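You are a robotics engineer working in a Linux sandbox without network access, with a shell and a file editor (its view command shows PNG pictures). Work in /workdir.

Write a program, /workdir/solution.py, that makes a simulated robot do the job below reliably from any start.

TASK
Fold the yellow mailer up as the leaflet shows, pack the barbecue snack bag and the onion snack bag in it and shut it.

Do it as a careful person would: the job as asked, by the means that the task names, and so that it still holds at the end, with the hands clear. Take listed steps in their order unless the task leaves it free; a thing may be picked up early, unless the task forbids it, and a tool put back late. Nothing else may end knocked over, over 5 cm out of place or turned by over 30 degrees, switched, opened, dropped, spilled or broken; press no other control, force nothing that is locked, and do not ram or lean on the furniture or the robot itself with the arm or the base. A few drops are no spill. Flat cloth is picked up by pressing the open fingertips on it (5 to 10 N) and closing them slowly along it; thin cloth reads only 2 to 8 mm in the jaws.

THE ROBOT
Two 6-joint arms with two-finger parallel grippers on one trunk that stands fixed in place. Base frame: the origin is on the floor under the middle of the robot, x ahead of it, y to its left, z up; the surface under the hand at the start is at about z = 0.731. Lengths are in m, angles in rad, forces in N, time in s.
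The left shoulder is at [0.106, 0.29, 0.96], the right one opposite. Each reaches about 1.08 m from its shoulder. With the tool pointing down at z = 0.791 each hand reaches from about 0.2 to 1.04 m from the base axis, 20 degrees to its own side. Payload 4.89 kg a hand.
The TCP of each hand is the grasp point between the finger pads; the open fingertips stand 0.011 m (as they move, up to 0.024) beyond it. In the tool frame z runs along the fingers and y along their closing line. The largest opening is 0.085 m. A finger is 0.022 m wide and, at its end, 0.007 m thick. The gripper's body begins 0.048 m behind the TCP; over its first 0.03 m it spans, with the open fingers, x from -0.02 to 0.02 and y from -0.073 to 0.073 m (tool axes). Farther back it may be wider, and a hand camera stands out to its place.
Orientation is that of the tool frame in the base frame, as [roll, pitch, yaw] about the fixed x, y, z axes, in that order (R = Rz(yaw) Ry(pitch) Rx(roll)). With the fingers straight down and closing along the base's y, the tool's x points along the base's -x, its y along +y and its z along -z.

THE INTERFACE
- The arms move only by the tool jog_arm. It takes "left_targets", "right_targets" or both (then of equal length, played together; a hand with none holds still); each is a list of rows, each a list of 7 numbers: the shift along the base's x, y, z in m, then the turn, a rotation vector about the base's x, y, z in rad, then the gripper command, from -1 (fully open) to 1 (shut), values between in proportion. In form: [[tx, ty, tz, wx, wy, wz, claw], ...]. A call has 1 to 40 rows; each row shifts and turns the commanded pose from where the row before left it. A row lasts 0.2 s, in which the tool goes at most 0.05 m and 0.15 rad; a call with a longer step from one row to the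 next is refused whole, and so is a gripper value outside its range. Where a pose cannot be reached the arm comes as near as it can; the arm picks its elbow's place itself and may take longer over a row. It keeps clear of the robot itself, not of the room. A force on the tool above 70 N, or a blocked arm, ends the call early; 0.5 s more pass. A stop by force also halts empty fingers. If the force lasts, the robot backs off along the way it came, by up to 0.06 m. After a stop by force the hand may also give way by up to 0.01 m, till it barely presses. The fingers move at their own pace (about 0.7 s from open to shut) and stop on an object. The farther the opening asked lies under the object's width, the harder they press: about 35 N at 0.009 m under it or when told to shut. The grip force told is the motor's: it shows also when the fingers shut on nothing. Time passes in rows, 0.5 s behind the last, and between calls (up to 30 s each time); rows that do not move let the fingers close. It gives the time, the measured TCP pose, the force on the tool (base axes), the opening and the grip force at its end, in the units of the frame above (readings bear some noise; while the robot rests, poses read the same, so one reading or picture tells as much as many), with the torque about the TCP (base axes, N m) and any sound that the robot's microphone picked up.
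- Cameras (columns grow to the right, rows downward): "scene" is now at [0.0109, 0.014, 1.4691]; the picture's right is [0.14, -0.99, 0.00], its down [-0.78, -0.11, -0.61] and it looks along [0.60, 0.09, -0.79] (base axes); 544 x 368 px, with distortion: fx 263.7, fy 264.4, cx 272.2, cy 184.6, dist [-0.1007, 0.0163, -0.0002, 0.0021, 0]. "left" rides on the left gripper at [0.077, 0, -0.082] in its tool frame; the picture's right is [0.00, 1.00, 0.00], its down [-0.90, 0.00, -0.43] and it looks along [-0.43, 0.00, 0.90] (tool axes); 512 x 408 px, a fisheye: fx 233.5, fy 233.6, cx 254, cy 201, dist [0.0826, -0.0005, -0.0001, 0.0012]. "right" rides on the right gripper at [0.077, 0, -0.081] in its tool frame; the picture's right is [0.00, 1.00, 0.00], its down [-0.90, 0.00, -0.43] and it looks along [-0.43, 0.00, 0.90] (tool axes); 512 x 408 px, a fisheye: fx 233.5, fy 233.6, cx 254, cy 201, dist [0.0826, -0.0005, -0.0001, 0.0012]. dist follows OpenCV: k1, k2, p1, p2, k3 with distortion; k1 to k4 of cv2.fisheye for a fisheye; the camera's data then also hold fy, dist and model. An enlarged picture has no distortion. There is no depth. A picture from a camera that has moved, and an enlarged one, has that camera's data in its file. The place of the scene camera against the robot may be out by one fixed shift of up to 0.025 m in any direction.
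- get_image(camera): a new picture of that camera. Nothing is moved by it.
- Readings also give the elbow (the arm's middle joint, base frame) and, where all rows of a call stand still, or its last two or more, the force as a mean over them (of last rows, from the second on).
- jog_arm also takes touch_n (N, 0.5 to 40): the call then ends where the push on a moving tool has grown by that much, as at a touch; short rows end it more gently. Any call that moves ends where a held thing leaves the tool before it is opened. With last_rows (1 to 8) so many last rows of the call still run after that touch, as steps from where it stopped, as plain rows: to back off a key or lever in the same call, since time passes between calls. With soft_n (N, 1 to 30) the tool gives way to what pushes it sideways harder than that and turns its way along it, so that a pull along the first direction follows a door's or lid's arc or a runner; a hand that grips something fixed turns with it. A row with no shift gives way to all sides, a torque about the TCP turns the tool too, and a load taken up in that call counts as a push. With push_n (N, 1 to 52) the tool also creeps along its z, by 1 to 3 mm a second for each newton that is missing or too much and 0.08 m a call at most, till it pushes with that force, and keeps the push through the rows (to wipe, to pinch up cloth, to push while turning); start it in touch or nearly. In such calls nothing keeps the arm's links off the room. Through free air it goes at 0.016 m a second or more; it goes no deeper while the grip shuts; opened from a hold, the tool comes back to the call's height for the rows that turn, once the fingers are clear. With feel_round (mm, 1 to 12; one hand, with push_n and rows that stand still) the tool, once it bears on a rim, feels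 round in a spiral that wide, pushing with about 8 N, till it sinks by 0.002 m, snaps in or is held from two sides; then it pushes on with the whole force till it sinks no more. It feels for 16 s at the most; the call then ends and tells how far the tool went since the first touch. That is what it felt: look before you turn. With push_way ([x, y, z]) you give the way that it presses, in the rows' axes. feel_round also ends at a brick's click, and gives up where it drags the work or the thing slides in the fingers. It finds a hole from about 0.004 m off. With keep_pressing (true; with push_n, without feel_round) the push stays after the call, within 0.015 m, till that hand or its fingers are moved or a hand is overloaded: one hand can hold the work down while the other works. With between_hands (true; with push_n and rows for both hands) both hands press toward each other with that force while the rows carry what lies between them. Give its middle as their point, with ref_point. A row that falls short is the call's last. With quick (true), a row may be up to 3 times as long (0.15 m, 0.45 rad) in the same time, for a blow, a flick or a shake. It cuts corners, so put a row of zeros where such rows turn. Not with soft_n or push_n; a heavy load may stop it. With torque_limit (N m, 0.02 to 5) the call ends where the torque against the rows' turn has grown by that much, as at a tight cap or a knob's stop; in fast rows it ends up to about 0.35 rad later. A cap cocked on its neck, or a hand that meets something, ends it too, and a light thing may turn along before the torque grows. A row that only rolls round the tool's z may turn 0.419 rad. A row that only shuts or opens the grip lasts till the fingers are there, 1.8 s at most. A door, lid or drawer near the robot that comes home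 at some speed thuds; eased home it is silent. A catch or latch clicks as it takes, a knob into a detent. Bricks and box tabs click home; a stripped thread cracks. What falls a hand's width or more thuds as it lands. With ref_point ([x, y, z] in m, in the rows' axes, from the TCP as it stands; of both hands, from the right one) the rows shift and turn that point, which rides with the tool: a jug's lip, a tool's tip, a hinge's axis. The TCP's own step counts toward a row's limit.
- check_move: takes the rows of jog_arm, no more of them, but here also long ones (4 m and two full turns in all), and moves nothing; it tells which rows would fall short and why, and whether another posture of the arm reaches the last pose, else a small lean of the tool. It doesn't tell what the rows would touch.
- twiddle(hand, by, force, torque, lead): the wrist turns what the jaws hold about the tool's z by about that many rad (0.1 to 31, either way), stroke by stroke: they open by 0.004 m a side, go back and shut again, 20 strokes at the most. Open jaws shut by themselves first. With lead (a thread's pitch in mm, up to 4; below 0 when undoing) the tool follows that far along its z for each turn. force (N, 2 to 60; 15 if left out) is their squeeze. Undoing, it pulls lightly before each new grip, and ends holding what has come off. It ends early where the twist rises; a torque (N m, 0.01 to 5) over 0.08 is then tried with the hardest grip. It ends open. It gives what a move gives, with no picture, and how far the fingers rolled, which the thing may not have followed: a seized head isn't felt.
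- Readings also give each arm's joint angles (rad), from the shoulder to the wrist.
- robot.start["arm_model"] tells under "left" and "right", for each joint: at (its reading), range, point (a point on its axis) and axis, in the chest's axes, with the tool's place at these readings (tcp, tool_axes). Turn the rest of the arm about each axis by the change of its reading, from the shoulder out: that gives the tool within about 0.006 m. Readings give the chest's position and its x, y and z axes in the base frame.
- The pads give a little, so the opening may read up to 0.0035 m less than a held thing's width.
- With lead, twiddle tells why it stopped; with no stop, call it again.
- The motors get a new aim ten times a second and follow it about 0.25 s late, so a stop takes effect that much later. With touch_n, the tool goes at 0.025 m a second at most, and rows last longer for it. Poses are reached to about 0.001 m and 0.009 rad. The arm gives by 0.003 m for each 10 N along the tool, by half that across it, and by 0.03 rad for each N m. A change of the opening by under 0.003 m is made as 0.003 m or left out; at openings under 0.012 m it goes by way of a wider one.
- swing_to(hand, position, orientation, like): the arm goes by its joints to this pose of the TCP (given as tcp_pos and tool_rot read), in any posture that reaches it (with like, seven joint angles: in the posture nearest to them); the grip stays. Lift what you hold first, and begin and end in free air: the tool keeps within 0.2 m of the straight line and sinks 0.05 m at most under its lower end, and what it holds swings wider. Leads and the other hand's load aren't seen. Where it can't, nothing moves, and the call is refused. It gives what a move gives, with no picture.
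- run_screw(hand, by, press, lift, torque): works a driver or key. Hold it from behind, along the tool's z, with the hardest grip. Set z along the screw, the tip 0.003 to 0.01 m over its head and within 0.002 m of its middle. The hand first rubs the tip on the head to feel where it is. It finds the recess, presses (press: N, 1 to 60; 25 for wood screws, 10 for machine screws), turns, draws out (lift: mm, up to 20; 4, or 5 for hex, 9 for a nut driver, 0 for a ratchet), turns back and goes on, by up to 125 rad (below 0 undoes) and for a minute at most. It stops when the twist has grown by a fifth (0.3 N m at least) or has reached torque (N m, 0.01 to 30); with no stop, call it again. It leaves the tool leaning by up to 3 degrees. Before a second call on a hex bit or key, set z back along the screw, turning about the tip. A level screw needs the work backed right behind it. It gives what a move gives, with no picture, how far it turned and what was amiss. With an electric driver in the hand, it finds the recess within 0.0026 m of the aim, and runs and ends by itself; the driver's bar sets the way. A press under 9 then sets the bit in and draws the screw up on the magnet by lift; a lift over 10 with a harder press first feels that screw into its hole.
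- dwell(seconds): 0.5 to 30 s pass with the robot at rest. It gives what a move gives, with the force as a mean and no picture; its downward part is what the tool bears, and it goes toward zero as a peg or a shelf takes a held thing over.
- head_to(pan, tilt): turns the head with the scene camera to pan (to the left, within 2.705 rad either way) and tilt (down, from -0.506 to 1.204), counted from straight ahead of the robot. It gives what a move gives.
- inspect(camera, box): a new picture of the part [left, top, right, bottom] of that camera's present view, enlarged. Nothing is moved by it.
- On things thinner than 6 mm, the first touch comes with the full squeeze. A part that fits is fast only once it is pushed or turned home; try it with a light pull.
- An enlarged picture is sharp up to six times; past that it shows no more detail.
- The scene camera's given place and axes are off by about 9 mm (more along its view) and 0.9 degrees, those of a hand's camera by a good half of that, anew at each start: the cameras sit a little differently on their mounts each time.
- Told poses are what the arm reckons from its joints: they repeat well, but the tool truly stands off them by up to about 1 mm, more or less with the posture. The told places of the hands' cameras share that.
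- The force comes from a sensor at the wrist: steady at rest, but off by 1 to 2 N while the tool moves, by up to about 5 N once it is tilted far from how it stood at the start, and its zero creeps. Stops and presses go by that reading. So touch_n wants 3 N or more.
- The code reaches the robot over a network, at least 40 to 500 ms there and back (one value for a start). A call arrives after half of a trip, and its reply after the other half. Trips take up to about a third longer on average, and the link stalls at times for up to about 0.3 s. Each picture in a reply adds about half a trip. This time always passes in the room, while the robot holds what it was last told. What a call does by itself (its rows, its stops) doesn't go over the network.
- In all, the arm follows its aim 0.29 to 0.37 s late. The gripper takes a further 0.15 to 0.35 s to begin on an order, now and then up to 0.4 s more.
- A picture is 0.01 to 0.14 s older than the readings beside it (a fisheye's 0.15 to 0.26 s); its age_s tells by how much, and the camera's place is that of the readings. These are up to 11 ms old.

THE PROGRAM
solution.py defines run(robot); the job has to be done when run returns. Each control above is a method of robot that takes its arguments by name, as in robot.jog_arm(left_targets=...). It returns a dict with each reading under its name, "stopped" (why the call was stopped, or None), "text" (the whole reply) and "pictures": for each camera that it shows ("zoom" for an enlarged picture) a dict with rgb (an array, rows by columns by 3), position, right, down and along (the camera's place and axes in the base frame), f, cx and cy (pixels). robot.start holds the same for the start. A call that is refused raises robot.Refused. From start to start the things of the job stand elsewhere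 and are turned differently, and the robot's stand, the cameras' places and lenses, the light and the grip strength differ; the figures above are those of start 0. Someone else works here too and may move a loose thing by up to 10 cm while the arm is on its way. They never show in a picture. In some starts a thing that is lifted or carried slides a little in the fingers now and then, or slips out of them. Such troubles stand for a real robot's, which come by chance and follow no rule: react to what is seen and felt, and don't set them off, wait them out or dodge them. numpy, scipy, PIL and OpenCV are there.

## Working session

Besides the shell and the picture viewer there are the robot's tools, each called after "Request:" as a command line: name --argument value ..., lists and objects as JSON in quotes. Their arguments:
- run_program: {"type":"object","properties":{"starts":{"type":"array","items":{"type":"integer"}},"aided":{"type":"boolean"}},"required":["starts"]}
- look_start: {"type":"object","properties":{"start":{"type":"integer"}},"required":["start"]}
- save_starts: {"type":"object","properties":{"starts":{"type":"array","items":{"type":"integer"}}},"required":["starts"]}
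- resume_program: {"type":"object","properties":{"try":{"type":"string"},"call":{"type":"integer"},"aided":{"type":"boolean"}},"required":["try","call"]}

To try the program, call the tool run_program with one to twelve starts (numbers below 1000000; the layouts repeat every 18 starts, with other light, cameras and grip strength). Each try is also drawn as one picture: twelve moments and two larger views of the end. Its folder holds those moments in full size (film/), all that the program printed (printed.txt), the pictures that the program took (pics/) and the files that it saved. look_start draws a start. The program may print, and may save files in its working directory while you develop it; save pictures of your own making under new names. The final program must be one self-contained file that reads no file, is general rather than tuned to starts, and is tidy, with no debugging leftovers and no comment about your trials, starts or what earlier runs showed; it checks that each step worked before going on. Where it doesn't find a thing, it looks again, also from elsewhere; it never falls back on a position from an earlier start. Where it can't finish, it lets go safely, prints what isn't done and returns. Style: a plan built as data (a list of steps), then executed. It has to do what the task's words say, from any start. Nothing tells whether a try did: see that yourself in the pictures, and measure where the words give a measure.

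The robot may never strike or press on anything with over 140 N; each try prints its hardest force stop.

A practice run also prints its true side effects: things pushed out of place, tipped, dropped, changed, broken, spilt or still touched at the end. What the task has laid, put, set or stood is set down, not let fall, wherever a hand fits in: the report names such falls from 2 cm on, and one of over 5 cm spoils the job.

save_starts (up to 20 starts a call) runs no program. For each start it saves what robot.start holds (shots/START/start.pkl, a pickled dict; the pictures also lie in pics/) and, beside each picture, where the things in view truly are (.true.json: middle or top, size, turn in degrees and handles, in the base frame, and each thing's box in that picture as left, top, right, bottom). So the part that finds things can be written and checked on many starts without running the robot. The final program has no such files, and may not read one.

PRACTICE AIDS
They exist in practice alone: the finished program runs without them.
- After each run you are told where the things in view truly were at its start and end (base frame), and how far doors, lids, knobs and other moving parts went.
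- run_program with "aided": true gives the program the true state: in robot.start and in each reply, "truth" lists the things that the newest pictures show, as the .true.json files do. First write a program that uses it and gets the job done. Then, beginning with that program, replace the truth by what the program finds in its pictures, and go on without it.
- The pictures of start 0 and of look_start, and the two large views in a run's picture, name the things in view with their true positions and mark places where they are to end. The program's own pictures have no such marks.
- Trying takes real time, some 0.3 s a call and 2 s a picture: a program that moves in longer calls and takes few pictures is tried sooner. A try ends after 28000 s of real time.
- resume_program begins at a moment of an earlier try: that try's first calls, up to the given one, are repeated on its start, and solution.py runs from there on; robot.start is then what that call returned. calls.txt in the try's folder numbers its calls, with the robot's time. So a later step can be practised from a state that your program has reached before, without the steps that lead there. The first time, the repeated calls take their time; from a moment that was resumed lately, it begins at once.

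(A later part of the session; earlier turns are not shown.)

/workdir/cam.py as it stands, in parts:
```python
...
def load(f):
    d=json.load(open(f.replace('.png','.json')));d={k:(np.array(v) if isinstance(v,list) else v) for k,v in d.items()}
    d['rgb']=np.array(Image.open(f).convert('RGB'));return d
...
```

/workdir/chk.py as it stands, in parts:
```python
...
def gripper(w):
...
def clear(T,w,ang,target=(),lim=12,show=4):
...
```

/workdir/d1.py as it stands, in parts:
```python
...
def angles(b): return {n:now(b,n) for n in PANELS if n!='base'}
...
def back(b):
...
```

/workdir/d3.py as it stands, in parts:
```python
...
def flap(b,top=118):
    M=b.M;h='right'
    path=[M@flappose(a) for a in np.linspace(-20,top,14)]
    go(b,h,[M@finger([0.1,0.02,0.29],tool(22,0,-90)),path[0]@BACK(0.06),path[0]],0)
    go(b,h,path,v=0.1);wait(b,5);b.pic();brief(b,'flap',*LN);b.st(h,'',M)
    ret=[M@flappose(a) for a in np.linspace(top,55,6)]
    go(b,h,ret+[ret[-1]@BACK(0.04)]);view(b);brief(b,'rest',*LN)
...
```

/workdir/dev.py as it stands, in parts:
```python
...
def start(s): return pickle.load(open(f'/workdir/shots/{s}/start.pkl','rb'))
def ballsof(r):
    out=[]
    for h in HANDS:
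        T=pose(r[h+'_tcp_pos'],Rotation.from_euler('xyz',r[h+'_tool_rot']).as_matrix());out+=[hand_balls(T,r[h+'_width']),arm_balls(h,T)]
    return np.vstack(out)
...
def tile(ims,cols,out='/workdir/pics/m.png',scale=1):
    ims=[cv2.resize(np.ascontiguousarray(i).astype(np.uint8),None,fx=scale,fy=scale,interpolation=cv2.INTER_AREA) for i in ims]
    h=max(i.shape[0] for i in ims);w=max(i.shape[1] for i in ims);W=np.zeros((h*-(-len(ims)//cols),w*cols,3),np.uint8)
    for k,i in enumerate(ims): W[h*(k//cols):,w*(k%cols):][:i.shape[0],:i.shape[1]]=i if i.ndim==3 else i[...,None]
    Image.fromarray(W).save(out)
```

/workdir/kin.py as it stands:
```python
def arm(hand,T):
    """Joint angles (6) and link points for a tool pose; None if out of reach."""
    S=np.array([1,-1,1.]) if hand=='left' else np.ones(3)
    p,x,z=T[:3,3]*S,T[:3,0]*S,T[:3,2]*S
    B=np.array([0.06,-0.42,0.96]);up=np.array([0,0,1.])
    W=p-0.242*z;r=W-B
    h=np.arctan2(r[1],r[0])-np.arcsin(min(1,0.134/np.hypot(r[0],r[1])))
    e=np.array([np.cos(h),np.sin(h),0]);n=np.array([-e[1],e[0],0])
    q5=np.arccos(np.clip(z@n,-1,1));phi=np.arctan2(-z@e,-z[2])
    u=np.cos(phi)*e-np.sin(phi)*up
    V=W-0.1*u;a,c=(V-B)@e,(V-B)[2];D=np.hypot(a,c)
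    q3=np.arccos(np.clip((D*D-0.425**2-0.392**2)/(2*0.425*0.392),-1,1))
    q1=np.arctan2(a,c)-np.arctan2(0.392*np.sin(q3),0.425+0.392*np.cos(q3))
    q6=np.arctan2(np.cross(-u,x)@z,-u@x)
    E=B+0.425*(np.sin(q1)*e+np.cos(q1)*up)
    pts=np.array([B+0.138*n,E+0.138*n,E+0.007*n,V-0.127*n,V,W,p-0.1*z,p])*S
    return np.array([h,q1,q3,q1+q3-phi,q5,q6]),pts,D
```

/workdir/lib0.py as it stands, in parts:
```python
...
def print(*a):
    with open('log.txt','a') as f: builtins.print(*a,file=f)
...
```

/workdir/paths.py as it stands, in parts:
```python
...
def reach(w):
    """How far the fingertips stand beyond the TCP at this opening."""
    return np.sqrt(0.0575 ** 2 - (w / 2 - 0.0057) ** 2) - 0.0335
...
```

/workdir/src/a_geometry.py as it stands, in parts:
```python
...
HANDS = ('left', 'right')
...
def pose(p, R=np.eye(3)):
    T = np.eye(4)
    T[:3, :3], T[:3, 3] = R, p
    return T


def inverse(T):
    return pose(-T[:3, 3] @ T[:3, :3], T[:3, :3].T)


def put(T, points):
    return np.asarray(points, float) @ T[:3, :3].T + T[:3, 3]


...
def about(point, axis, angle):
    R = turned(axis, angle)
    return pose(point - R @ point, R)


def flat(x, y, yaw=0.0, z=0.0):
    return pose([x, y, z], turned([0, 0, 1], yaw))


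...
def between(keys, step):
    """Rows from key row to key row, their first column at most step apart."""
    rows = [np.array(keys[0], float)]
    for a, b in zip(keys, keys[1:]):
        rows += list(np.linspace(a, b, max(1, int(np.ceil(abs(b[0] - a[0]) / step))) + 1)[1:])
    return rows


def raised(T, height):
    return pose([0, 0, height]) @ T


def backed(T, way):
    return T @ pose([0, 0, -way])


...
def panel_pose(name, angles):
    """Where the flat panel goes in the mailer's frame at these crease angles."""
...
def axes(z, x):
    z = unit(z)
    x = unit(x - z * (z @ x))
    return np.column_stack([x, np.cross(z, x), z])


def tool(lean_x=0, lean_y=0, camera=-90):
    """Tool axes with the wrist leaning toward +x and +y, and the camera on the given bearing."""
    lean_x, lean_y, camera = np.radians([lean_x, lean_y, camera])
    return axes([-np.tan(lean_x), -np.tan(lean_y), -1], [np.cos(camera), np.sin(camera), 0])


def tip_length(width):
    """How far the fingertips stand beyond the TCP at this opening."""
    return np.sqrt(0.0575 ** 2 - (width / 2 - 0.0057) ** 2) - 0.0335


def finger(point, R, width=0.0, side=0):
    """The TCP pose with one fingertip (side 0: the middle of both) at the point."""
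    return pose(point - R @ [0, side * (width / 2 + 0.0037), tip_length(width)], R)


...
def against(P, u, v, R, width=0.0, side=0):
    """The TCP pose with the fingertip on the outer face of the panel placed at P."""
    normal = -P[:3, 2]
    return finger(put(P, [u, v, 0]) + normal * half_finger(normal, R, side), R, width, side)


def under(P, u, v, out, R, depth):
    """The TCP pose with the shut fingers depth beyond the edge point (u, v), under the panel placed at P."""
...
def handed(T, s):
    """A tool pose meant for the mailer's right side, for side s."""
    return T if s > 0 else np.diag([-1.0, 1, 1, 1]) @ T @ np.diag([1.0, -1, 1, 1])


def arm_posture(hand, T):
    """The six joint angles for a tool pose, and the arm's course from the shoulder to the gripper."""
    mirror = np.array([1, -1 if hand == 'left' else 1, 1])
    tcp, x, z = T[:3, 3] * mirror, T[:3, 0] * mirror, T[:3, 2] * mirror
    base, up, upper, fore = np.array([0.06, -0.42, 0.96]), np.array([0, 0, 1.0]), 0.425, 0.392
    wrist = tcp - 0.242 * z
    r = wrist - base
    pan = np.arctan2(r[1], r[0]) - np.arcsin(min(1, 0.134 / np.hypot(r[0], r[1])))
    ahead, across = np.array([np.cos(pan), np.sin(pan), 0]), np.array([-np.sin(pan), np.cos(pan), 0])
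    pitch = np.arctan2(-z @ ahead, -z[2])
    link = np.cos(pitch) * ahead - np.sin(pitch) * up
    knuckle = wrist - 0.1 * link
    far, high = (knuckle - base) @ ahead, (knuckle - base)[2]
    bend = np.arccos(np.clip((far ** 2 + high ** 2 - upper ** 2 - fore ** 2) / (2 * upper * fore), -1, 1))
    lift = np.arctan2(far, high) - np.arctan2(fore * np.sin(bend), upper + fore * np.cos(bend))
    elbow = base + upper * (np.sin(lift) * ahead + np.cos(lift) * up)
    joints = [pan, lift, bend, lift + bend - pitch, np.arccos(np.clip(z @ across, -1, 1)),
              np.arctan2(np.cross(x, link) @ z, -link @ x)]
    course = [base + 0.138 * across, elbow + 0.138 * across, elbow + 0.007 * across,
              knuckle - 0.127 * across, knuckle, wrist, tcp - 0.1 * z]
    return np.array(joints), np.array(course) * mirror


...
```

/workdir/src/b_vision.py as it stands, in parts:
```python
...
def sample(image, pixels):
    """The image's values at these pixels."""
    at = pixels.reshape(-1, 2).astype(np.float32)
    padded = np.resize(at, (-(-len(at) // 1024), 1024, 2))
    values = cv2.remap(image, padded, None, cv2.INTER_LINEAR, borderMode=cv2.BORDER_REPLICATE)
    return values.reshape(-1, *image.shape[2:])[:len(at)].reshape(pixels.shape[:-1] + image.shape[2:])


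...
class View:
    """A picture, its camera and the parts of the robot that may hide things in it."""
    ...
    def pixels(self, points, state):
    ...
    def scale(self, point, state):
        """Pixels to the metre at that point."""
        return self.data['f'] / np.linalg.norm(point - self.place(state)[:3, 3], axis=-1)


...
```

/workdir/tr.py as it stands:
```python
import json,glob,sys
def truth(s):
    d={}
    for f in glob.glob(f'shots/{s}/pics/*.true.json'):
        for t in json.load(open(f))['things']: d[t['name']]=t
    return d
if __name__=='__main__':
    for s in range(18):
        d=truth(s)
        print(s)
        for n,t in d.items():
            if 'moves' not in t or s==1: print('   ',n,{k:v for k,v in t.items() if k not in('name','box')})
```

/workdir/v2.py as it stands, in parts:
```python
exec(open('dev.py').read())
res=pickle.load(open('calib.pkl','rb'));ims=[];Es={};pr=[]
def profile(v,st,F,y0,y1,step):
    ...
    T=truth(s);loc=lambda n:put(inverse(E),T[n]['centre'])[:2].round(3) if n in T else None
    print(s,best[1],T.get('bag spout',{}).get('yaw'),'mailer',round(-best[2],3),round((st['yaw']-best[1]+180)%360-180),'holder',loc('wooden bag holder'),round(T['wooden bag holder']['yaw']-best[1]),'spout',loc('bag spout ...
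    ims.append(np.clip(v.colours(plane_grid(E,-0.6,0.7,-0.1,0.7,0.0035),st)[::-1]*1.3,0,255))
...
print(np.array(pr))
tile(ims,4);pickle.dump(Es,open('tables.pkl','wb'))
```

View /workdir/pics/m.png

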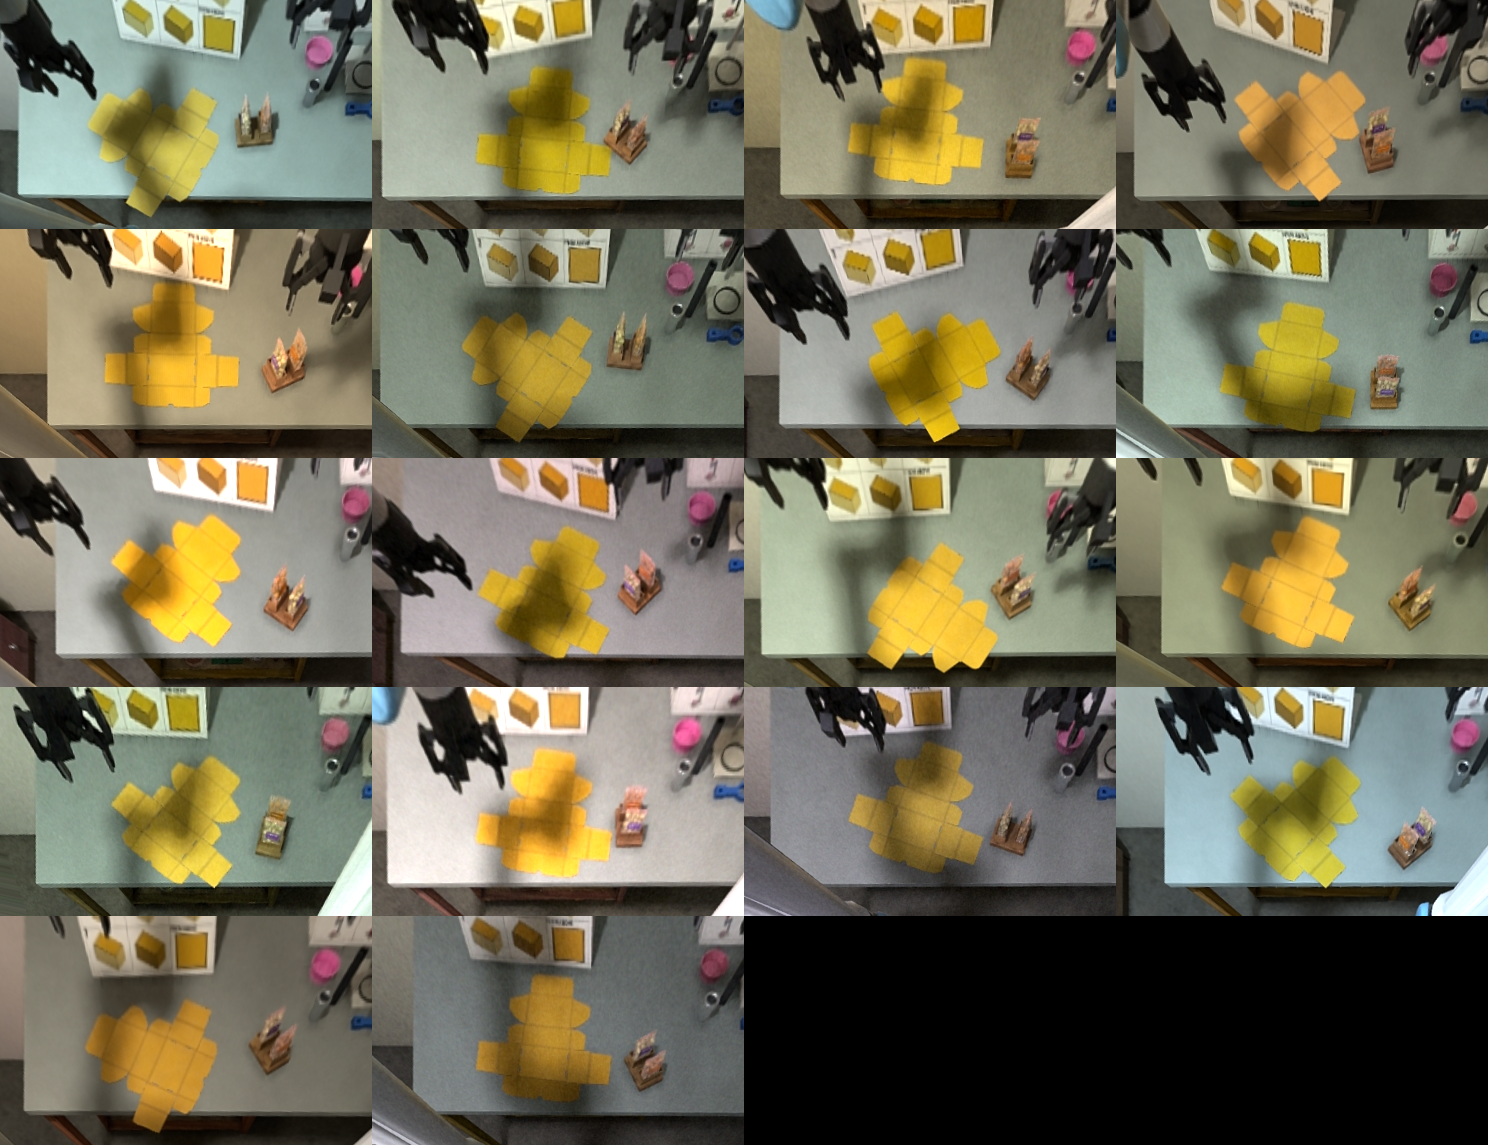

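```bash
cd /workdir && python3 - <<'EOF'
s=open('src/a_geometry.py').read()
s=s[:s.index('def arm_posture')]
s+='''def arm_posture(hand, poses):
    """For each tool pose, the six joint angles and the arm's course from the shoulder to the gripper."""
    mirror = np.array([1, -1 if hand == 'left' else 1, 1])
    x, z, tcp = (poses[:, :3, i] * mirror for i in (0, 2, 3))
    base, up, upper, fore = np.array([0.06, -0.42, 0.96]), np.array([0, 0, 1.0]), 0.425, 0.392

    def dot(a, b):
        return (a * b).sum(-1, keepdims=True)

    wrist = tcp - 0.242 * z
    dx, dy = (wrist - base)[:, :1], (wrist - base)[:, 1:2]
    pan = np.arctan2(dy, dx) - np.arcsin(np.minimum(1, 0.134 / np.hypot(dx, dy)))
    ahead = np.hstack([np.cos(pan), np.sin(pan), 0 * pan])
    across = np.cross(up, ahead)
    pitch = np.arctan2(-dot(z, ahead), -dot(z, up))
    link = np.cos(pitch) * ahead - np.sin(pitch) * up
    knuckle = wrist - 0.1 * link
    far, high = dot(knuckle - base, ahead), dot(knuckle - base, up)
    bend = np.arccos(np.clip((far ** 2 + high ** 2 - upper ** 2 - fore ** 2) / (2 * upper * fore), -1, 1))
    lift = np.arctan2(far, high) - np.arctan2(fore * np.sin(bend), upper + fore * np.cos(bend))
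    elbow = base + upper * (np.sin(lift) * ahead + np.cos(lift) * up)
    joints = [pan, lift, bend, lift + bend - pitch, np.arccos(np.clip(dot(z, across), -1, 1)),
              np.arctan2(dot(np.cross(x, link), z), -dot(link, x))]
    course = [base + 0.138 * across, elbow + 0.138 * across, elbow + 0.007 * across,
              knuckle - 0.127 * across, knuckle, wrist, tcp - 0.1 * z]
    return np.hstack(joints), np.stack(course, 1) * mirror


def joint_room(hand, poses):
    """About how far each tool pose lies inside the arm's reach."""
    joints, course = arm_posture(hand, poses)
    low, high = np.array([-2.9, -1.6, -9, -1.1, 0.2, -3.0]), np.array([2.9, 1.9, 2.8, 4.7, 2.92, 3.0])
    stretch = np.linalg.norm(course[:, 4] - course[:, 0], axis=1)
    return np.minimum(0.2 * np.minimum(joints - low, high - joints).min(1), 0.812 - stretch)


def hand_balls(poses, width):
    """For each tool pose, balls (x, y, z, radius) that cover the gripper."""
    tip = tip_length(width)
    balls = [(0, 0, -0.085, 0.047), (0.055, 0, -0.095, 0.025), (0.083, 0, -0.094, 0.027), (-0.045, 0, -0.098, 0.028)]
    for s in (-1, 1):
        balls += [(0, s * (width / 2 + out), tip - back, radius) for out, back, radius in
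                  ((0.004, 0.012, 0.012), (0.004, 0.027, 0.013), (0.015, 0.046, 0.022))]
        balls.append((0, s * (0.034 + width / 5), -0.055, 0.024))
    balls = np.array(balls)
    placed = np.c_[balls[:, :3], np.ones(len(balls))] @ poses.transpose(0, 2, 1)
    placed[..., 3] = balls[:, 3]
    return placed


def arm_balls(hand, poses):
    """For each tool pose, balls that cover the arm up to its gripper."""
    radii, counts = (0.075, 0.075, 0.068, 0.055, 0.058, 0.058, 0.045), (8, 2, 8, 3, 2, 4)
    course = np.dstack([arm_posture(hand, poses)[1], np.tile(radii, (len(poses), 1))])
    return np.hstack([np.linspace(course[:, i], course[:, i + 1], n, endpoint=False, axis=1) for i, n in enumerate(counts)])


'''
open('src/a_geometry.py','w').write(s)
s=open('dev.py').read()
s=s.replace("[hand_balls(T,r[h+'_width']),arm_balls(h,T)]","[hand_balls(T[None],r[h+'_width'])[0],arm_balls(h,T[None])[0]]")
open('dev.py','w').write(s)
EOF
cat > src/c_motions.py <<'EOF'
# ---------------------------------------------------------------- motions, in the mailer's frame
# Each function takes the crease angles and gives a list of moves, the first of them through free air.
# Card springs back, so a panel is folded well past its goal and kept there for some seconds.

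Move = namedtuple('Move', 'paths widths speed wait check')


def move(hand, path=(), width=None, speed=0.2, wait=0.0, check=None):
    widths = {} if width is None else {hand: np.atleast_1d(width)}
    return Move({hand: np.reshape(path, (-1, 4, 4))}, widths, speed, wait, check)


def together(first, second):
    return first._replace(paths={**first.paths, **second.paths}, widths={**first.widths, **second.widths})


def on_side(s, motion):
    """A motion written for work on the right side, for side s."""
    other = dict(zip(HANDS, HANDS[::s]))
    return lambda angles: [m._replace(paths={other[h]: handed(path, s) for h, path in m.paths.items()},
                                      widths={other[h]: w for h, w in m.widths.items()}) for m in motion(angles)]


def pin(hand, T, width, via=()):
    return [move(hand, [*via, raised(T, 0.04)], width), move(hand, raised(T, 0.008), speed=0.08),
            move(hand, raised(T, -0.0055), speed=0.03, check='pressing')]


def grasp(hand, T, width, way, via=()):
    return [move(hand, [*via, backed(T, way)], width), move(hand, T, speed=0.12), move(hand, width=0, wait=0.4, check='card')]


def release(hand, T, way):
    return [move(hand, width=0.036, wait=0.4), move(hand, backed(T, way))]


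def overfold(hand, place, keys, back_to, way, via=()):
    """Pushes a small panel through the key rows (its angle first), and lets it spring back."""
    rows = between(keys, 12)
    path = [place(*row) for row in rows]
    home = [T for T, row in zip(path, rows) if row[0] > back_to][::-1]
    return [move(hand, [*via, backed(path[0], way)], 0), move(hand, path[0], speed=0.15),
            move(hand, path, speed=0.1, wait=5), move(hand, [*home, backed(home[-1], way)])]


FRONT_PIN = finger([-0.04, 0.068, 0.005], tool(-30, 0, 180), 0.05)
BACK_PIN = finger([-0.146, -0.015, 0.007], tool(-36, 0, 180), 0.05)
RIM_PIN = finger([0.0903, -0.012, 0.0714], tool(35, 0, 0), 0.04)


def pin_for_front(angles):
    return pin('left', FRONT_PIN, 0.05, [raised(FRONT_PIN, 0.12)])


def raise_front(angles):
    """Lifts the front wall where it overhangs the table."""
    R = tool(20, -28, 0)
    lifting = [under(panel_pose('front', {'front': a}), 0.055, -0.128, (0, -1), R, 0.02) for a in range(0, 61, 6)]
    pushing = [against(panel_pose('front', {'front': a}), 0.05, -0.108, R) for a in np.linspace(66, 156, 12)]
    outside = pose([0, -0.022, 0]) @ lifting[0]
    return [move('right', [raised(outside, 0.14), raised(outside, 0.06)], 0), move('right', outside, speed=0.07),
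            move('right', lifting, speed=0.08), move('right', pushing, speed=0.1, wait=6),
            move('right', [*pushing[:0:-1], backed(pushing[1], 0.1)]), move('left', backed(FRONT_PIN, 0.16))]


def pin_for_back(angles):
    return pin('right', BACK_PIN, 0.05, [raised(BACK_PIN, 0.12)])


def raise_back(angles):
    """Lifts the tuck flap where it overhangs the table, and works down the lid to the back wall."""
    def lifting(a, depth):
        return under(panel_pose('back', {'back': a}), -0.04, 0.304, (0, 1), tool(20, 54, 75), depth)

    def pushing(a, u, v, *lean):
        return against(panel_pose('back', {'back': a}), u, v, tool(*lean))

    keys = [(40, -0.04, 0.271, 20, 54, 75), (50, -0.035, 0.251, 18, 54, 76), (65, -0.03, 0.206, 15, 52, 78),
            (80, -0.03, 0.156, 12, 50, 80), (92, -0.03, 0.114, 10, 45, 82), (150, -0.03, 0.11, 5, 25, 86)]
    home = [pushing(*row) for row in between([keys[-1], (74, -0.03, 0.112, 10, 48, 82)], 8)]
    outside, inside = (raised(lifting(0, depth), -0.004) for depth in (-0.02, 0.022))
    return [move('left', [raised(outside, 0.14), raised(outside, 0.05)], 0), move('left', [outside, inside], speed=0.07),
            move('left', [lifting(a, 0.022 + a * 0.0002) for a in range(0, 36, 5)], speed=0.1),
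            move('left', [pushing(*row) for row in between(keys, 4)], speed=0.1, wait=6),
            move('left', [*home, backed(home[-1], 0.1), finger([0, 0.25, 0.25], tool(0, 30, 100))]),
            move('right', raised(BACK_PIN, 0.13))]


def front_grip(angle, x, lean, camera):
    return panel_pose('front', {'front': angle - 90}) @ finger([x, -0.056, 0.036], tool(lean, 0, camera))


def hold_front(angles):
    T = front_grip(angles['front'], -0.035, -25, 180)
    return grasp('left', T, 0.045, 0.07, [backed(T, 0.15)]) + [move('left', front_grip(87, -0.035, -25, 180), speed=0.05)]


def fold_front_ear(angles):
    def place(a, u, *lean):
        return against(panel_pose('right front ear', {'front': 86, 'right front ear': a}), u, -0.098, tool(*lean))

    keys = [(-30, 0.1214, 20, -20, 0), (0, 0.1214, 20, -20, 0), (90, 0.1214, 25, 0, -10), (148, 0.1194, 25, 12, -20)]
    return overfold('right', place, keys, 65, 0.12) + release('left', front_grip(87, -0.035, -25, 180), 0.13)


def lid_grip(angle, height):
    return panel_pose('back', {'back': angle - 90}) @ finger([-0.058, 0.056, height], tool(-50, 0, 180))


def hold_lid(angles, height=0.15):
    """Takes the lid by its left wing and sets it upright."""
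    via = [finger([-0.2, -0.03, 0.2], tool(-45, 0, 180))]
    upright = [lid_grip(a, height) for a in np.linspace(angles['back'], 90, 4)]
    return grasp('left', upright[0], 0.06, 0.1, via) + [move('left', upright, speed=0.08)]


def fold_back_ear(angles):
    def place(a, u, v, *lean):
        return against(panel_pose('right back ear', {'back': 89, 'right back ear': a}), u, v, tool(*lean))

    keys = [(-25, 0.1214, 0.088, 50, 15, 0), (0, 0.1214, 0.088, 50, 12, 0), (45, 0.1214, 0.09, 50, -5, -5),
            (90, 0.1214, 0.098, 38, -15, -25), (125, 0.1204, 0.102, 25, -18, -45), (153, 0.1184, 0.102, 15, -24, -60)]
    return overfold('right', place, keys, 65, 0.12)


def free_lid(angles):
    return release('left', lid_grip(90, 0.15), 0.12)


def roll_side(angles):
    """Tips the mailer to get under its side panel, rolls that over the ears and presses its tabs home."""
    def panel(a, rolled=0):
        return panel_pose('right inner', {'right outer': a, 'right top': rolled / 2, 'right inner': rolled / 2})

    def lifting(a):
        return under(panel(a), 0.2325, 0, (1, 0), tool(45), 0.022)

    def pushing(a, rolled, u, lean):
        return against(panel(a, rolled), u, -0.008, tool(lean), 0.055, 1)

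    def astride(width, z):
        return finger([0.0875 - width / 2, -0.004, z], tool(), width)

    heel = -0.0858 if angles.get('left outer') or angles.get('right outer') else -0.2325
    level = lid_grip(90, 0.15)
    tipped = about([heel, 0, 0], [0, -1, 0], np.degrees(0.045 / (0.2325 - heel))) @ level
    outside = pose([0.035, 0, 0]) @ lifting(12)
    widths = np.linspace(0.051, 0.007, 12)
    return [move('right', raised(outside, 0.12), 0), move('left', tipped, speed=0.06), move('right', outside, speed=0.08),
            move('right', lifting(12), speed=0.07), together(move('right', lifting(20), speed=0.07), move('left', level)),
            move('right', [lifting(a) for a in range(25, 51, 5)], speed=0.1),
            move('right', pushing(62, 0, 0.205, 42), 0.055, speed=0.03),
            move('right', [pushing(*row) for row in between([(62, 0, 0.205, 42), (90, 0, 0.2, 30)], 5)], speed=0.1),
            move('right', [pushing(90, *row) for row in between([(0, 0.2, 30), (90, 0.205, 0)], 8)], speed=0.08),
            move('right', [astride(0.055, 0.066), astride(0.055, 0.025)], speed=0.06),
            move('right', [astride(width, 0.025) for width in widths], widths),
            move('right', width=0, wait=1.6), move('right', width=0.025),
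            move('right', astride(0.008, 0.085)), move('right', width=0),
            move('right', astride(0.008, 0.0715), speed=0.025, wait=0.4, check='clicked'),
            move('right', [astride(0.008, 0.11), finger([0.17, -0.03, 0.17], tool(15))])]


def wing_place(a, u, v, *lean):
    return against(panel_pose('right wing', {'back': 90, 'right wing': a}), u, v, tool(*lean))


def hold_lid_low(angles):
    return hold_lid(angles, 0.135)


def fold_first_wing(angles):
    keys = [(-25, 0.1235, 0.19, 20, 5), (0, 0.1235, 0.19, 20, 3), (90, 0.1235, 0.19, 20, -12), (156, 0.1215, 0.19, 15, -24)]
    return overfold('right', wing_place, keys, 65, 0.1)


def fold_flap(angles):
    def place(a):
        return against(panel_pose('flap', {'back': 90, 'flap': a}), 0.025, 0.284, tool(22))

    return overfold('right', place, [(-20,), (118,)], 50, 0.055, [finger([0.1, 0.02, 0.29], tool(22))])


def flap_grip(angle):
    R = axes([-0.64, -0.77, 0], [0.77, -0.64, 0])
    return panel_pose('flap', {'back': 90, 'flap': angle}) @ finger([0.03, 0.272, 0.001], R)


def hold_flap(angles):
    """The right hand takes the lid over, by its flap."""
    via = [finger([0.12, -0.04, 0.27], tool(40, -30, -45))]
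    return grasp('right', flap_grip(angles['flap']), 0.035, 0.08, via) + release('left', lid_grip(90, 0.135), 0.14)


def fold_second_wing(angles):
    keys = [(-25, 0.1235, 0.184, 30, 5, -90), (0, 0.1235, 0.184, 30, 0, -90), (45, 0.1235, 0.184, 38, -15, -75),
            (90, 0.1235, 0.184, 42, -32, -60), (125, 0.1225, 0.184, 42, -45, -55), (157, 0.1215, 0.184, 36, -52, -60)]
    return (overfold('left', lambda *row: handed(wing_place(*row), -1), keys, 65, 0.1)
            + release('right', flap_grip(angles['flap']), 0.1))


def pin_rim(angles):
    return pin('right', RIM_PIN, 0.04, [finger([0.17, -0.05, 0.2], tool(35, -10, 0)), backed(RIM_PIN, 0.08)])


def shut_lid(angles):
    """One finger leads the lid down while the other keeps the flap bent, till that is behind the front wall."""
    def on_lid(a, v, lean, width):
        R = tool(0, -lean, 180)
        point = put(panel_pose('lid', {'back': 90, 'lid': a}), [-0.015, v, 0])
        return finger(point - R[:, 1] * width / 2, R, width)

    def astride(a, width=0.046, flap=116):
        short = width * np.cos(np.radians(180 - flap - 0.73 * a)) / np.sin(np.radians(flap))
        return a, 0.2395 - short, 0.27 * a, width

    leading = [on_lid(*astride(a)) for a in np.linspace(0, 63, 16)]
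    opening = np.linspace(astride(63), (67, 0.191, 14, 0.075), 7)
    pressing = [on_lid(*row) for row in between([opening[-1], (89.5, 0.196, 0, 0.075)], 6)]
    return [move('left', [finger([-0.17, 0, 0.29], tool(-10, 0, -150)), raised(leading[0], 0.09)], 0.046),
            move('left', leading, speed=0.05), move('left', [on_lid(*row) for row in opening], opening[:, 3], speed=0.05),
            move('left', pressing, speed=0.025, wait=4), move('left', raised(pressing[-1], 0.08), speed=0.08),
            move('right', backed(RIM_PIN, 0.1))]


EOF
cat > p1.py <<'EOF'
exec(open('dev.py').read())
res=pickle.load(open('calib.pkl','rb'));Es=pickle.load(open('tables.pkl','rb'))
def room(E,H,h,Ts,top=0.125):
    j=joint_room(h,Ts).min();A=arm_balls(h,Ts)[:,12:];B=np.hstack([A,hand_balls(Ts,0.04)])
    a=put(inverse(E),A[...,:3]);t=(np.hypot(np.maximum(a[...,2],0),np.minimum(a[...,1],0))-A[...,3]).min()
    q=put(inverse(H),B[...,:3]);d=(np.linalg.norm(np.maximum(abs(q)-[0.045,0.062,top],0),axis=-1)-B[...,3]).min()
    return np.array([j,t,d])
def poses(ms):
    return {h:np.vstack([m.paths[h] for m in ms if h in m.paths]) for h in HANDS}
ang={'front':87,'back':85,'flap':67}
L=lambda f:on_side(-1,f)
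G=[move('right',front_grip(87,0.03,0,180))]
pack=[move('right',[finger([s*0.056,-0.007,z],tool(0,-3)) for s in(1,-1) for z in(0.05,0.16)]),move('left',front_grip(87,-0.035,-25,180))]
S={'front':pin_for_front(ang)+raise_front(ang)+G,'back':pin_for_back(ang)+raise_back(ang)+G,
 'left':sum([L(f)(ang) for f in(hold_front,fold_front_ear,hold_lid,fold_back_ear,roll_side)],[]),
 'right':sum([f(ang) for f in(hold_front,fold_front_ear,hold_lid,fold_back_ear,roll_side)],[]),'pack':pack,
 'close':sum([f(ang) for f in(hold_lid_low,fold_first_wing,fold_flap,hold_flap,fold_second_wing,pin_rim,shut_lid)],[])}
S['both']=S['left']+S['right']
for n in sys.argv[1:]:
  P=poses(S[n]);print(n)
  for s in range(18):
    E=Es[s]@flat(0,0.014);t=truth(s)['wooden bag holder'];H=flat(*t['centre'][:2],t['yaw'],E[2,3]);hx=put(inverse(E),H[:3,3])[0]
    if n=='front':C=[(x,0.095,0) for x in np.arange(.33,.56,.02)]
    elif n=='back':C=[(x,-0.042+.04*np.sin(np.radians(p))-.304*np.cos(np.radians(p)),p) for x in np.arange(.25,.56,.03) for p in(115,125,135,145)]
    else:C=[(x,y,p) for x in np.arange(.24 if n in('pack','close') else .33,.56,.03) for y in(.09,.13,.17) for p in(-36,-24,-12,0,12,24)]
    R=[np.min([room(E,H,h,E@flat(hx-x,y,p)@P[h],0.055 if n=='close' else 0.125) for h in P],0) for x,y,p in C]
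    k=np.argmax([min(r[0],r[2],r[1]+0.02) for r in R]);print('%2d'%s,'%.2f %.2f %4d'%C[k],(R[k]*1000).round().astype(int),end='\n' if s%3==2 else ' | ')
EOF
python3 p1.py front back left right pack close
```

```text
front
 0 0.39 0.10    0 [105  86 126] |  1 0.37 0.10    0 [127  86 115] |  2 0.47 0.10    0 [125  86 119]
 3 0.43 0.10    0 [122  86 107] |  4 0.33 0.10    0 [141  86 116] |  5 0.33 0.10    0 [114  86 159]
 6 0.37 0.10    0 [143  86 111] |  7 0.45 0.10    0 [84 86 99] |  8 0.39 0.10    0 [104  86  99]
 9 0.35 0.10    0 [83 86 89] | 10 0.33 0.10    0 [116  86 114] | 11 0.39 0.10    0 [122  86 112]
12 0.45 0.10    0 [116  86 110] | 13 0.33 0.10    0 [109  86 109] | 14 0.49 0.10    0 [ 81  86 142]
15 0.47 0.10    0 [105  86 116] | 16 0.39 0.10    0 [109  86 147] | 17 0.49 0.10    0 [ 97  86 161]
back
 0 0.34 0.17  125 [ 23  59 135] |  1 0.28 0.12  115 [51 44 99] |  2 0.46 0.17  125 [86 59 86]
 3 0.34 0.17  125 [83 59 88] |  4 0.34 0.12  115 [ 45  44 133] |  5 0.37 0.12  115 [ 26  44 147]
 6 0.31 0.17  125 [ 81  59 109] |  7 0.28 0.12  115 [46 44 85] |  8 0.25 0.17  125 [84 59 69]
 9 0.28 0.17  125 [ 76  59 103] | 10 0.37 0.12  115 [ 64  44 149] | 11 0.40 0.12  115 [ 33  44 154]
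12 0.34 0.17  125 [83 59 94] | 13 0.40 0.17  125 [ 82  59 122] | 14 0.43 0.17  125 [  4  59 112]
15 0.49 0.17  125 [ 92  59 101] | 16 0.43 0.12  115 [ 67  44 184] | 17 0.46 0.17  125 [18 59 99]
left
 0 0.36 0.17  -12 [44 74 59] |  1 0.39 0.17  -12 [76 74 71] |  2 0.45 0.09    0 [90 74 90]
 3 0.51 0.09   12 [ 90  74 100] |  4 0.36 0.13  -24 [73 74 77] |  5 0.36 0.17  -24 [71 74 75]
 6 0.48 0.09    0 [87 74 84] |  7 0.51 0.17    0 [66 74 88] |  8 0.45 0.09   12 [84 74 79]
 9 0.48 0.17   12 [79 74 92] | 10 0.39 0.17  -12 [85 74 80] | 11 0.39 0.17  -24 [79 74 69]
12 0.54 0.13   12 [ 91  74 118] | 13 0.39 0.09  -12 [87 74 90] | 14 0.36 0.17  -24 [29 74 49]
15 0.51 0.13    0 [90 74 88] | 16 0.42 0.17  -12 [90 74 87] | 17 0.36 0.17  -24 [52 74 63]
right
 0 0.33 0.09  -36 [35 77 60] |  1 0.36 0.09  -36 [48 80 56] |  2 0.51 0.13   24 [53 74 42]
 3 0.45 0.09   24 [48 74 17] |  4 0.42 0.13  -36 [51 83 51] |  5 0.33 0.09  -36 [61 85 86]
 6 0.39 0.09  -24 [50 82 10] |  7 0.45 0.17   24 [39 74 43] |  8 0.36 0.09  -24 [-3 79 -3]
 9 0.33 0.09  -36 [40 72 49] | 10 0.42 0.09  -36 [56 82 90] | 11 0.39 0.09  -36 [54 85 56]
12 0.45 0.17   24 [29 74 38] | 13 0.39 0.09  -36 [34 83 50] | 14 0.36 0.09  -36 [36 80 38]
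15 0.54 0.17   24 [81 74 71] | 16 0.45 0.13  -36 [60 84 68] | 17 0.39 0.09  -36 [40 78 46]
pack
 0 0.24 0.09  -36 [ 88 132 125] |  1 0.24 0.09  -24 [111 132 115] |  2 0.36 0.09   24 [160 132 152]
 3 0.33 0.09   24 [152 132 145] |  4 0.24 0.09  -12 [ 95 132  96] |  5 0.24 0.09  -36 [110 132 141]
 6 0.33 0.09   24 [127 132 139] |  7 0.27 0.13  -36 [127 132 128] |  8 0.24 0.09  -24 [ 92 132  93]
 9 0.24 0.09  -24 [130 132 122] | 10 0.27 0.09  -36 [149 132 165] | 11 0.27 0.09  -36 [124 132 140]
12 0.36 0.09    0 [159 132 151] | 13 0.30 0.09  -24 [151 132 155] | 14 0.24 0.13  -36 [ 88 132  86]
15 0.33 0.09  -36 [153 132 153] | 16 0.27 0.09  -36 [179 132 171] | 17 0.27 0.17  -36 [108 132 119]
close
 0 0.24 0.17  -36 [ 64 129  74] |  1 0.30 0.17  -24 [ 90 127  90] |  2 0.51 0.09    0 [112 126 149]
 3 0.39 0.09    0 [ 95 127 107] |  4 0.27 0.13  -36 [ 87 143  89] |  5 0.24 0.13  -36 [ 87 142 106]
 6 0.33 0.09  -12 [104 136 106] |  7 0.33 0.17  -24 [ 78 127  76] |  8 0.36 0.09    0 [ 76 126  79]
 9 0.33 0.13  -12 [ 84 127 100] | 10 0.36 0.17  -12 [106 125 105] | 11 0.33 0.17  -24 [ 94 127  97]
12 0.45 0.09    0 [112 126 126] | 13 0.39 0.13    0 [107 125 108] | 14 0.27 0.17  -36 [ 58 129  79]
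15 0.51 0.13    0 [110 125 137] | 16 0.39 0.17  -12 [111 125 133] | 17 0.27 0.17  -36 [ 78 129  81]
```

```bash
cd /workdir && python3 - <<'EOF'
s=open('p1.py').read()
s=s.replace("S['both']","S['mback']=L(lambda a:S['back'])(ang)\nS['both']")
s=s.replace("    else:C=","    elif n=='mback':C=[(x,-0.042+.04*np.sin(np.radians(p))-.304*np.cos(np.radians(p)),-p) for x in np.arange(.41,.6,.03) for p in(115,125,135,145)]\n    else:C=")
s=s.replace("(-36,-24,-12,0,12,24)","(-72,-60,-48,-36,-24,-12,0,12,24,36)")
open('p1.py','w').write(s)
EOF
python3 p1.py mback right both
```

```text
mback
 0 0.41 0.23 -145 [60 65 72] |  1 0.41 0.23 -145 [75 80 81] |  2 0.59 0.20 -135 [ 83  60 109]
 3 0.53 0.17 -125 [91 56 80] |  4 0.44 0.20 -135 [48 74 65] |  5 0.41 0.23 -145 [ 62  80 116]
 6 0.44 0.23 -145 [90 80 82] |  7 0.47 0.23 -145 [90 46 73] |  8 0.50 0.12 -115 [50 32 50]
 9 0.41 0.23 -145 [98 41 70] | 10 0.47 0.23 -145 [ 98  80 129] | 11 0.47 0.23 -145 [ 72  80 112]
12 0.53 0.20 -135 [78 58 94] | 13 0.47 0.23 -145 [95 80 99] | 14 0.47 0.23 -145 [46 68 78]
15 0.56 0.23 -145 [ 85  53 132] | 16 0.53 0.23 -145 [ 94  80 185] | 17 0.50 0.23 -145 [ 63  60 120]
right
 0 0.33 0.09  -36 [35 77 60] |  1 0.36 0.09  -36 [48 80 56] |  2 0.51 0.13   24 [53 74 42]
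 3 0.45 0.09   24 [48 74 17] |  4 0.42 0.13  -36 [51 83 51] |  5 0.33 0.09  -36 [61 85 86]
 6 0.39 0.09  -24 [50 82 10] |  7 0.45 0.17   24 [39 74 43] |  8 0.36 0.09  -24 [-3 79 -3]
 9 0.33 0.09  -36 [40 72 49] | 10 0.42 0.09  -36 [56 82 90] | 11 0.39 0.09  -36 [54 85 56]
12 0.45 0.17   24 [29 74 38] | 13 0.39 0.09  -36 [34 83 50] | 14 0.36 0.09  -36 [36 80 38]
15 0.54 0.17   24 [81 74 71] | 16 0.45 0.13  -36 [60 84 68] | 17 0.39 0.09  -36 [40 78 46]
both
 0 0.36 0.13  -24 [ 6 74 -2] |  1 0.33 0.09  -36 [27 74 37] |  2 0.51 0.13   24 [53 74 42]
 3 0.45 0.09   24 [48 74 17] |  4 0.42 0.09  -24 [39 74 34] |  5 0.33 0.13  -36 [46 74 51]
 6 0.45 0.09   24 [ 9 74  4] |  7 0.51 0.17   24 [ 9 74 51] |  8 0.45 0.09   24 [-7 74  5]
 9 0.36 0.09  -24 [23 74 16] | 10 0.39 0.09  -36 [45 74 72] | 11 0.36 0.09  -36 [42 74 34]
12 0.45 0.17   24 [29 74 38] | 13 0.54 0.09   24 [24 74 22] | 14 0.33 0.13  -36 [ 3 74 -7]
15 0.54 0.17   24 [65 74 71] | 16 0.45 0.09  -24 [59 74 58] | 17 0.36 0.13  -36 [15 74  7]
```

```bash
cd /workdir && sed -i 's/(1, 0), tool(45), 0.022)/(1, 0), tool(33), 0.022)/; s/pushing(62, 0, 0.205, 42), 0.055/pushing(64, 0, 0.205, 33), 0.055/; s/\[(62, 0, 0.205, 42), (90, 0, 0.2, 30)\]/[(64, 0, 0.205, 33), (90, 0, 0.2, 28)]/; s/between(\[(0, 0.2, 30), (90, 0.205, 0)\]/between([(0, 0.2, 28), (90, 0.205, 0)]/' src/c_motions.py && cat > p2.py <<'EOF'
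import sys;sys.argv=sys.argv[:1]
exec(open('p1.py').read())
s=8;E=Es[s]@flat(0,0.014);t=truth(s)['wooden bag holder'];H=flat(*t['centre'][:2],t['yaw'],E[2,3]);hx=put(inverse(E),H[:3,3])[0]
for x,y,p in((.36,.085,-24),(.33,.085,-45),(.36,.085,0),(.45,.085,24)):
    print(x,y,p)
    for f in(hold_front,fold_front_ear,hold_lid,fold_back_ear,roll_side):
        for h in HANDS:
            P=[m.paths[h] for m in f(ang) if h in m.paths and len(m.paths[h])]
            if P:
                R=np.array([room(E,H,h,E@flat(hx-x,y,p)@q) for q in P]);print('  ',f.__name__,h,(R.min(0)*1000).round(),R.argmin(0))
EOF
python3 p2.py
cat > g5.py <<'EOF'
exec(open('chk.py').read())
n='right back ear'
for a,u,r,lx,ly,c in[(-25,38,32,50,15,0),(0,38,32,50,12,0),(22,38,33,50,3,-2),(45,38,34,50,-5,-5),(68,38,38,44,-10,-15),(90,38,42,38,-15,-25),(125,37,46,25,-18,-45),(153,35,46,15,-24,-60),
 (-25,40,42,44,0,0),(0,40,42,44,0,0),(22,40,42,42,-8,-2),(45,40,44,40,-15,-5),(68,39,45,36,-18,-15),(90,38,46,32,-20,-25),(125,37,46,28,-22,-45),(153,35,46,25,-24,-60)]:
    print(a,lx,ly,clear(against(panel_pose(n,{'back':89,n:a}),0.0834+u/1000,0.056+r/1000,tool(lx,ly,c)),0,{'back':89,'front':87,'right front ear':88,n:max(a,0)},(n,),20))
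EOF
python3 g5.py
```

```text
0.36 0.085 -24
   hold_front left [119. 132. 327.] [0 1 1]
   fold_front_ear left [121. 249. 382.] [0 0 0]
   fold_front_ear right [187. 138.  86.] [3 2 2]
   hold_lid left [  2. 203. 302.] [0 1 1]
   fold_back_ear right [123.  79.  -1.] [0 2 0]
   roll_side left [ 66. 204. 306.] [0 1 1]
   roll_side right [109.  99.  78.] [1 2 1]
0.33 0.085 -45
   hold_front left [ 67. 132. 291.] [0 1 1]
   fold_front_ear left [ 68. 249. 339.] [0 0 0]
   fold_front_ear right [185. 138.  97.] [0 2 2]
   hold_lid left [-74. 203. 232.] [0 1 1]
   fold_back_ear right [91. 79. 64.] [0 1 0]
   roll_side left [-10. 204. 240.] [0 1 1]
   roll_side right [ 97. 132. 135.] [1 8 8]
0.36 0.085 0
   hold_front left [165. 132. 326.] [1 1 1]
   fold_front_ear left [183. 249. 382.] [0 0 0]
   fold_front_ear right [161. 138.  82.] [0 2 2]
   hold_lid left [116. 203. 342.] [2 1 1]
   fold_back_ear right [ 97.  85. -27.] [0 1 0]
   roll_side left [104. 204. 342.] [0 1 1]
   roll_side right [119.  93. -28.] [8 1 1]
0.45 0.085 24
   hold_front left [135. 133. 386.] [1 1 1]
   fold_front_ear left [142. 253. 451.] [0 0 0]
   fold_front_ear right [ 64. 134.  75.] [2 1 2]
   hold_lid left [103. 203. 442.] [2 1 2]
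   fold_back_ear right [-3. 85.  6.] [0 1 2]
   roll_side left [ 87. 204. 442.] [0 1 1]
   roll_side right [28. 93. 18.] [8 1 1]
-25 50 15 link/right back ear 18, cam/table 18, body/right wing 19
0 50 12 link/right back ear 13, cam/table 18
22 50 3 link/right back ear 16
45 50 -5 block/right wing 20
68 44 -10 block/right wing 12, body/right wing 16
90 38 -15 body/right wing 10, link/right wing 17, pad/right front ear 19
125 25 -18 pad/right front ear 10, link/right wing 10, link/right front ear 13, body/right wing 14
153 15 -24 block/lid 12, pad/back 13, block/right wing 13, body/right wing 18
-25 44 0 block/right wing 5, body/right wing 13, link/right wing 18, link/right back ear 19
0 44 0 block/right wing 12, link/right back ear 18, link/right wing 19
22 42 -8 block/right wing 10, link/right wing 18
45 40 -15 body/right wing 15, link/right wing 17
68 36 -18 link/right wing 11, body/right wing 13
90 32 -20 link/right wing 10, pad/right front ear 19
125 28 -22 pad/right front ear 9, link/right front ear 11, link/right wing 15
153 25 -24 block/right wing 9, pad/back 12, body/right wing 15, block/lid 16
```

```bash
cd /workdir && ls runs/035_start13/pics/*.png runs/036_start13/pics/*.png | tr '\n' ' '; python3 - <<'EOF'
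exec(open('dev.py').read())
res=pickle.load(open('calib.pkl','rb'));ims=[]
for s in range(18):
    r=start(s);t=truth(s)['wooden bag holder']
    for c in('scene','right'):
        v=View(c,r['pictures'][c],[]);p=np.array(t['centre'])+[0,0,0.025];u=v.pixels(p,res[s]);k=v.scale(p,res[s])*0.1
        g=np.stack(np.meshgrid(np.linspace(-k,k,150),np.linspace(-k,k,150)),-1)+u
        ims.append(np.clip(sample(v.rgb,g)*1.3,0,255))
tile(ims,10)
EOF
```

```text
runs/035_start13/pics/180_zoom.png runs/035_start13/pics/181_scene.png runs/035_start13/pics/183_right.png runs/035_start13/pics/184_zoom.png runs/035_start13/pics/186_zoom.png runs/036_start13/pics/181_zoom.png runs/036_start13/pics/182_scene.png runs/036_start13/pics/188_scene.png runs/036_start13/pics/189_zoom.png runs/036_start13/pics/192_scene.png runs/036_start13/pics/193_zoom.png runs/036_start13/pics/196_scene.png runs/036_start13/pics/197_zoom.png runs/036_start13/pics/199_scene.png runs/036_start13/pics/200_zoom.png runs/036_start13/pics/201_scene.png runs/036_start13/pics/207_scene.png runs/036_start13/pics/208_zoom.png runs/036_start13/pics/211_scene.png runs/036_start13/pics/212_zoom.png 
```

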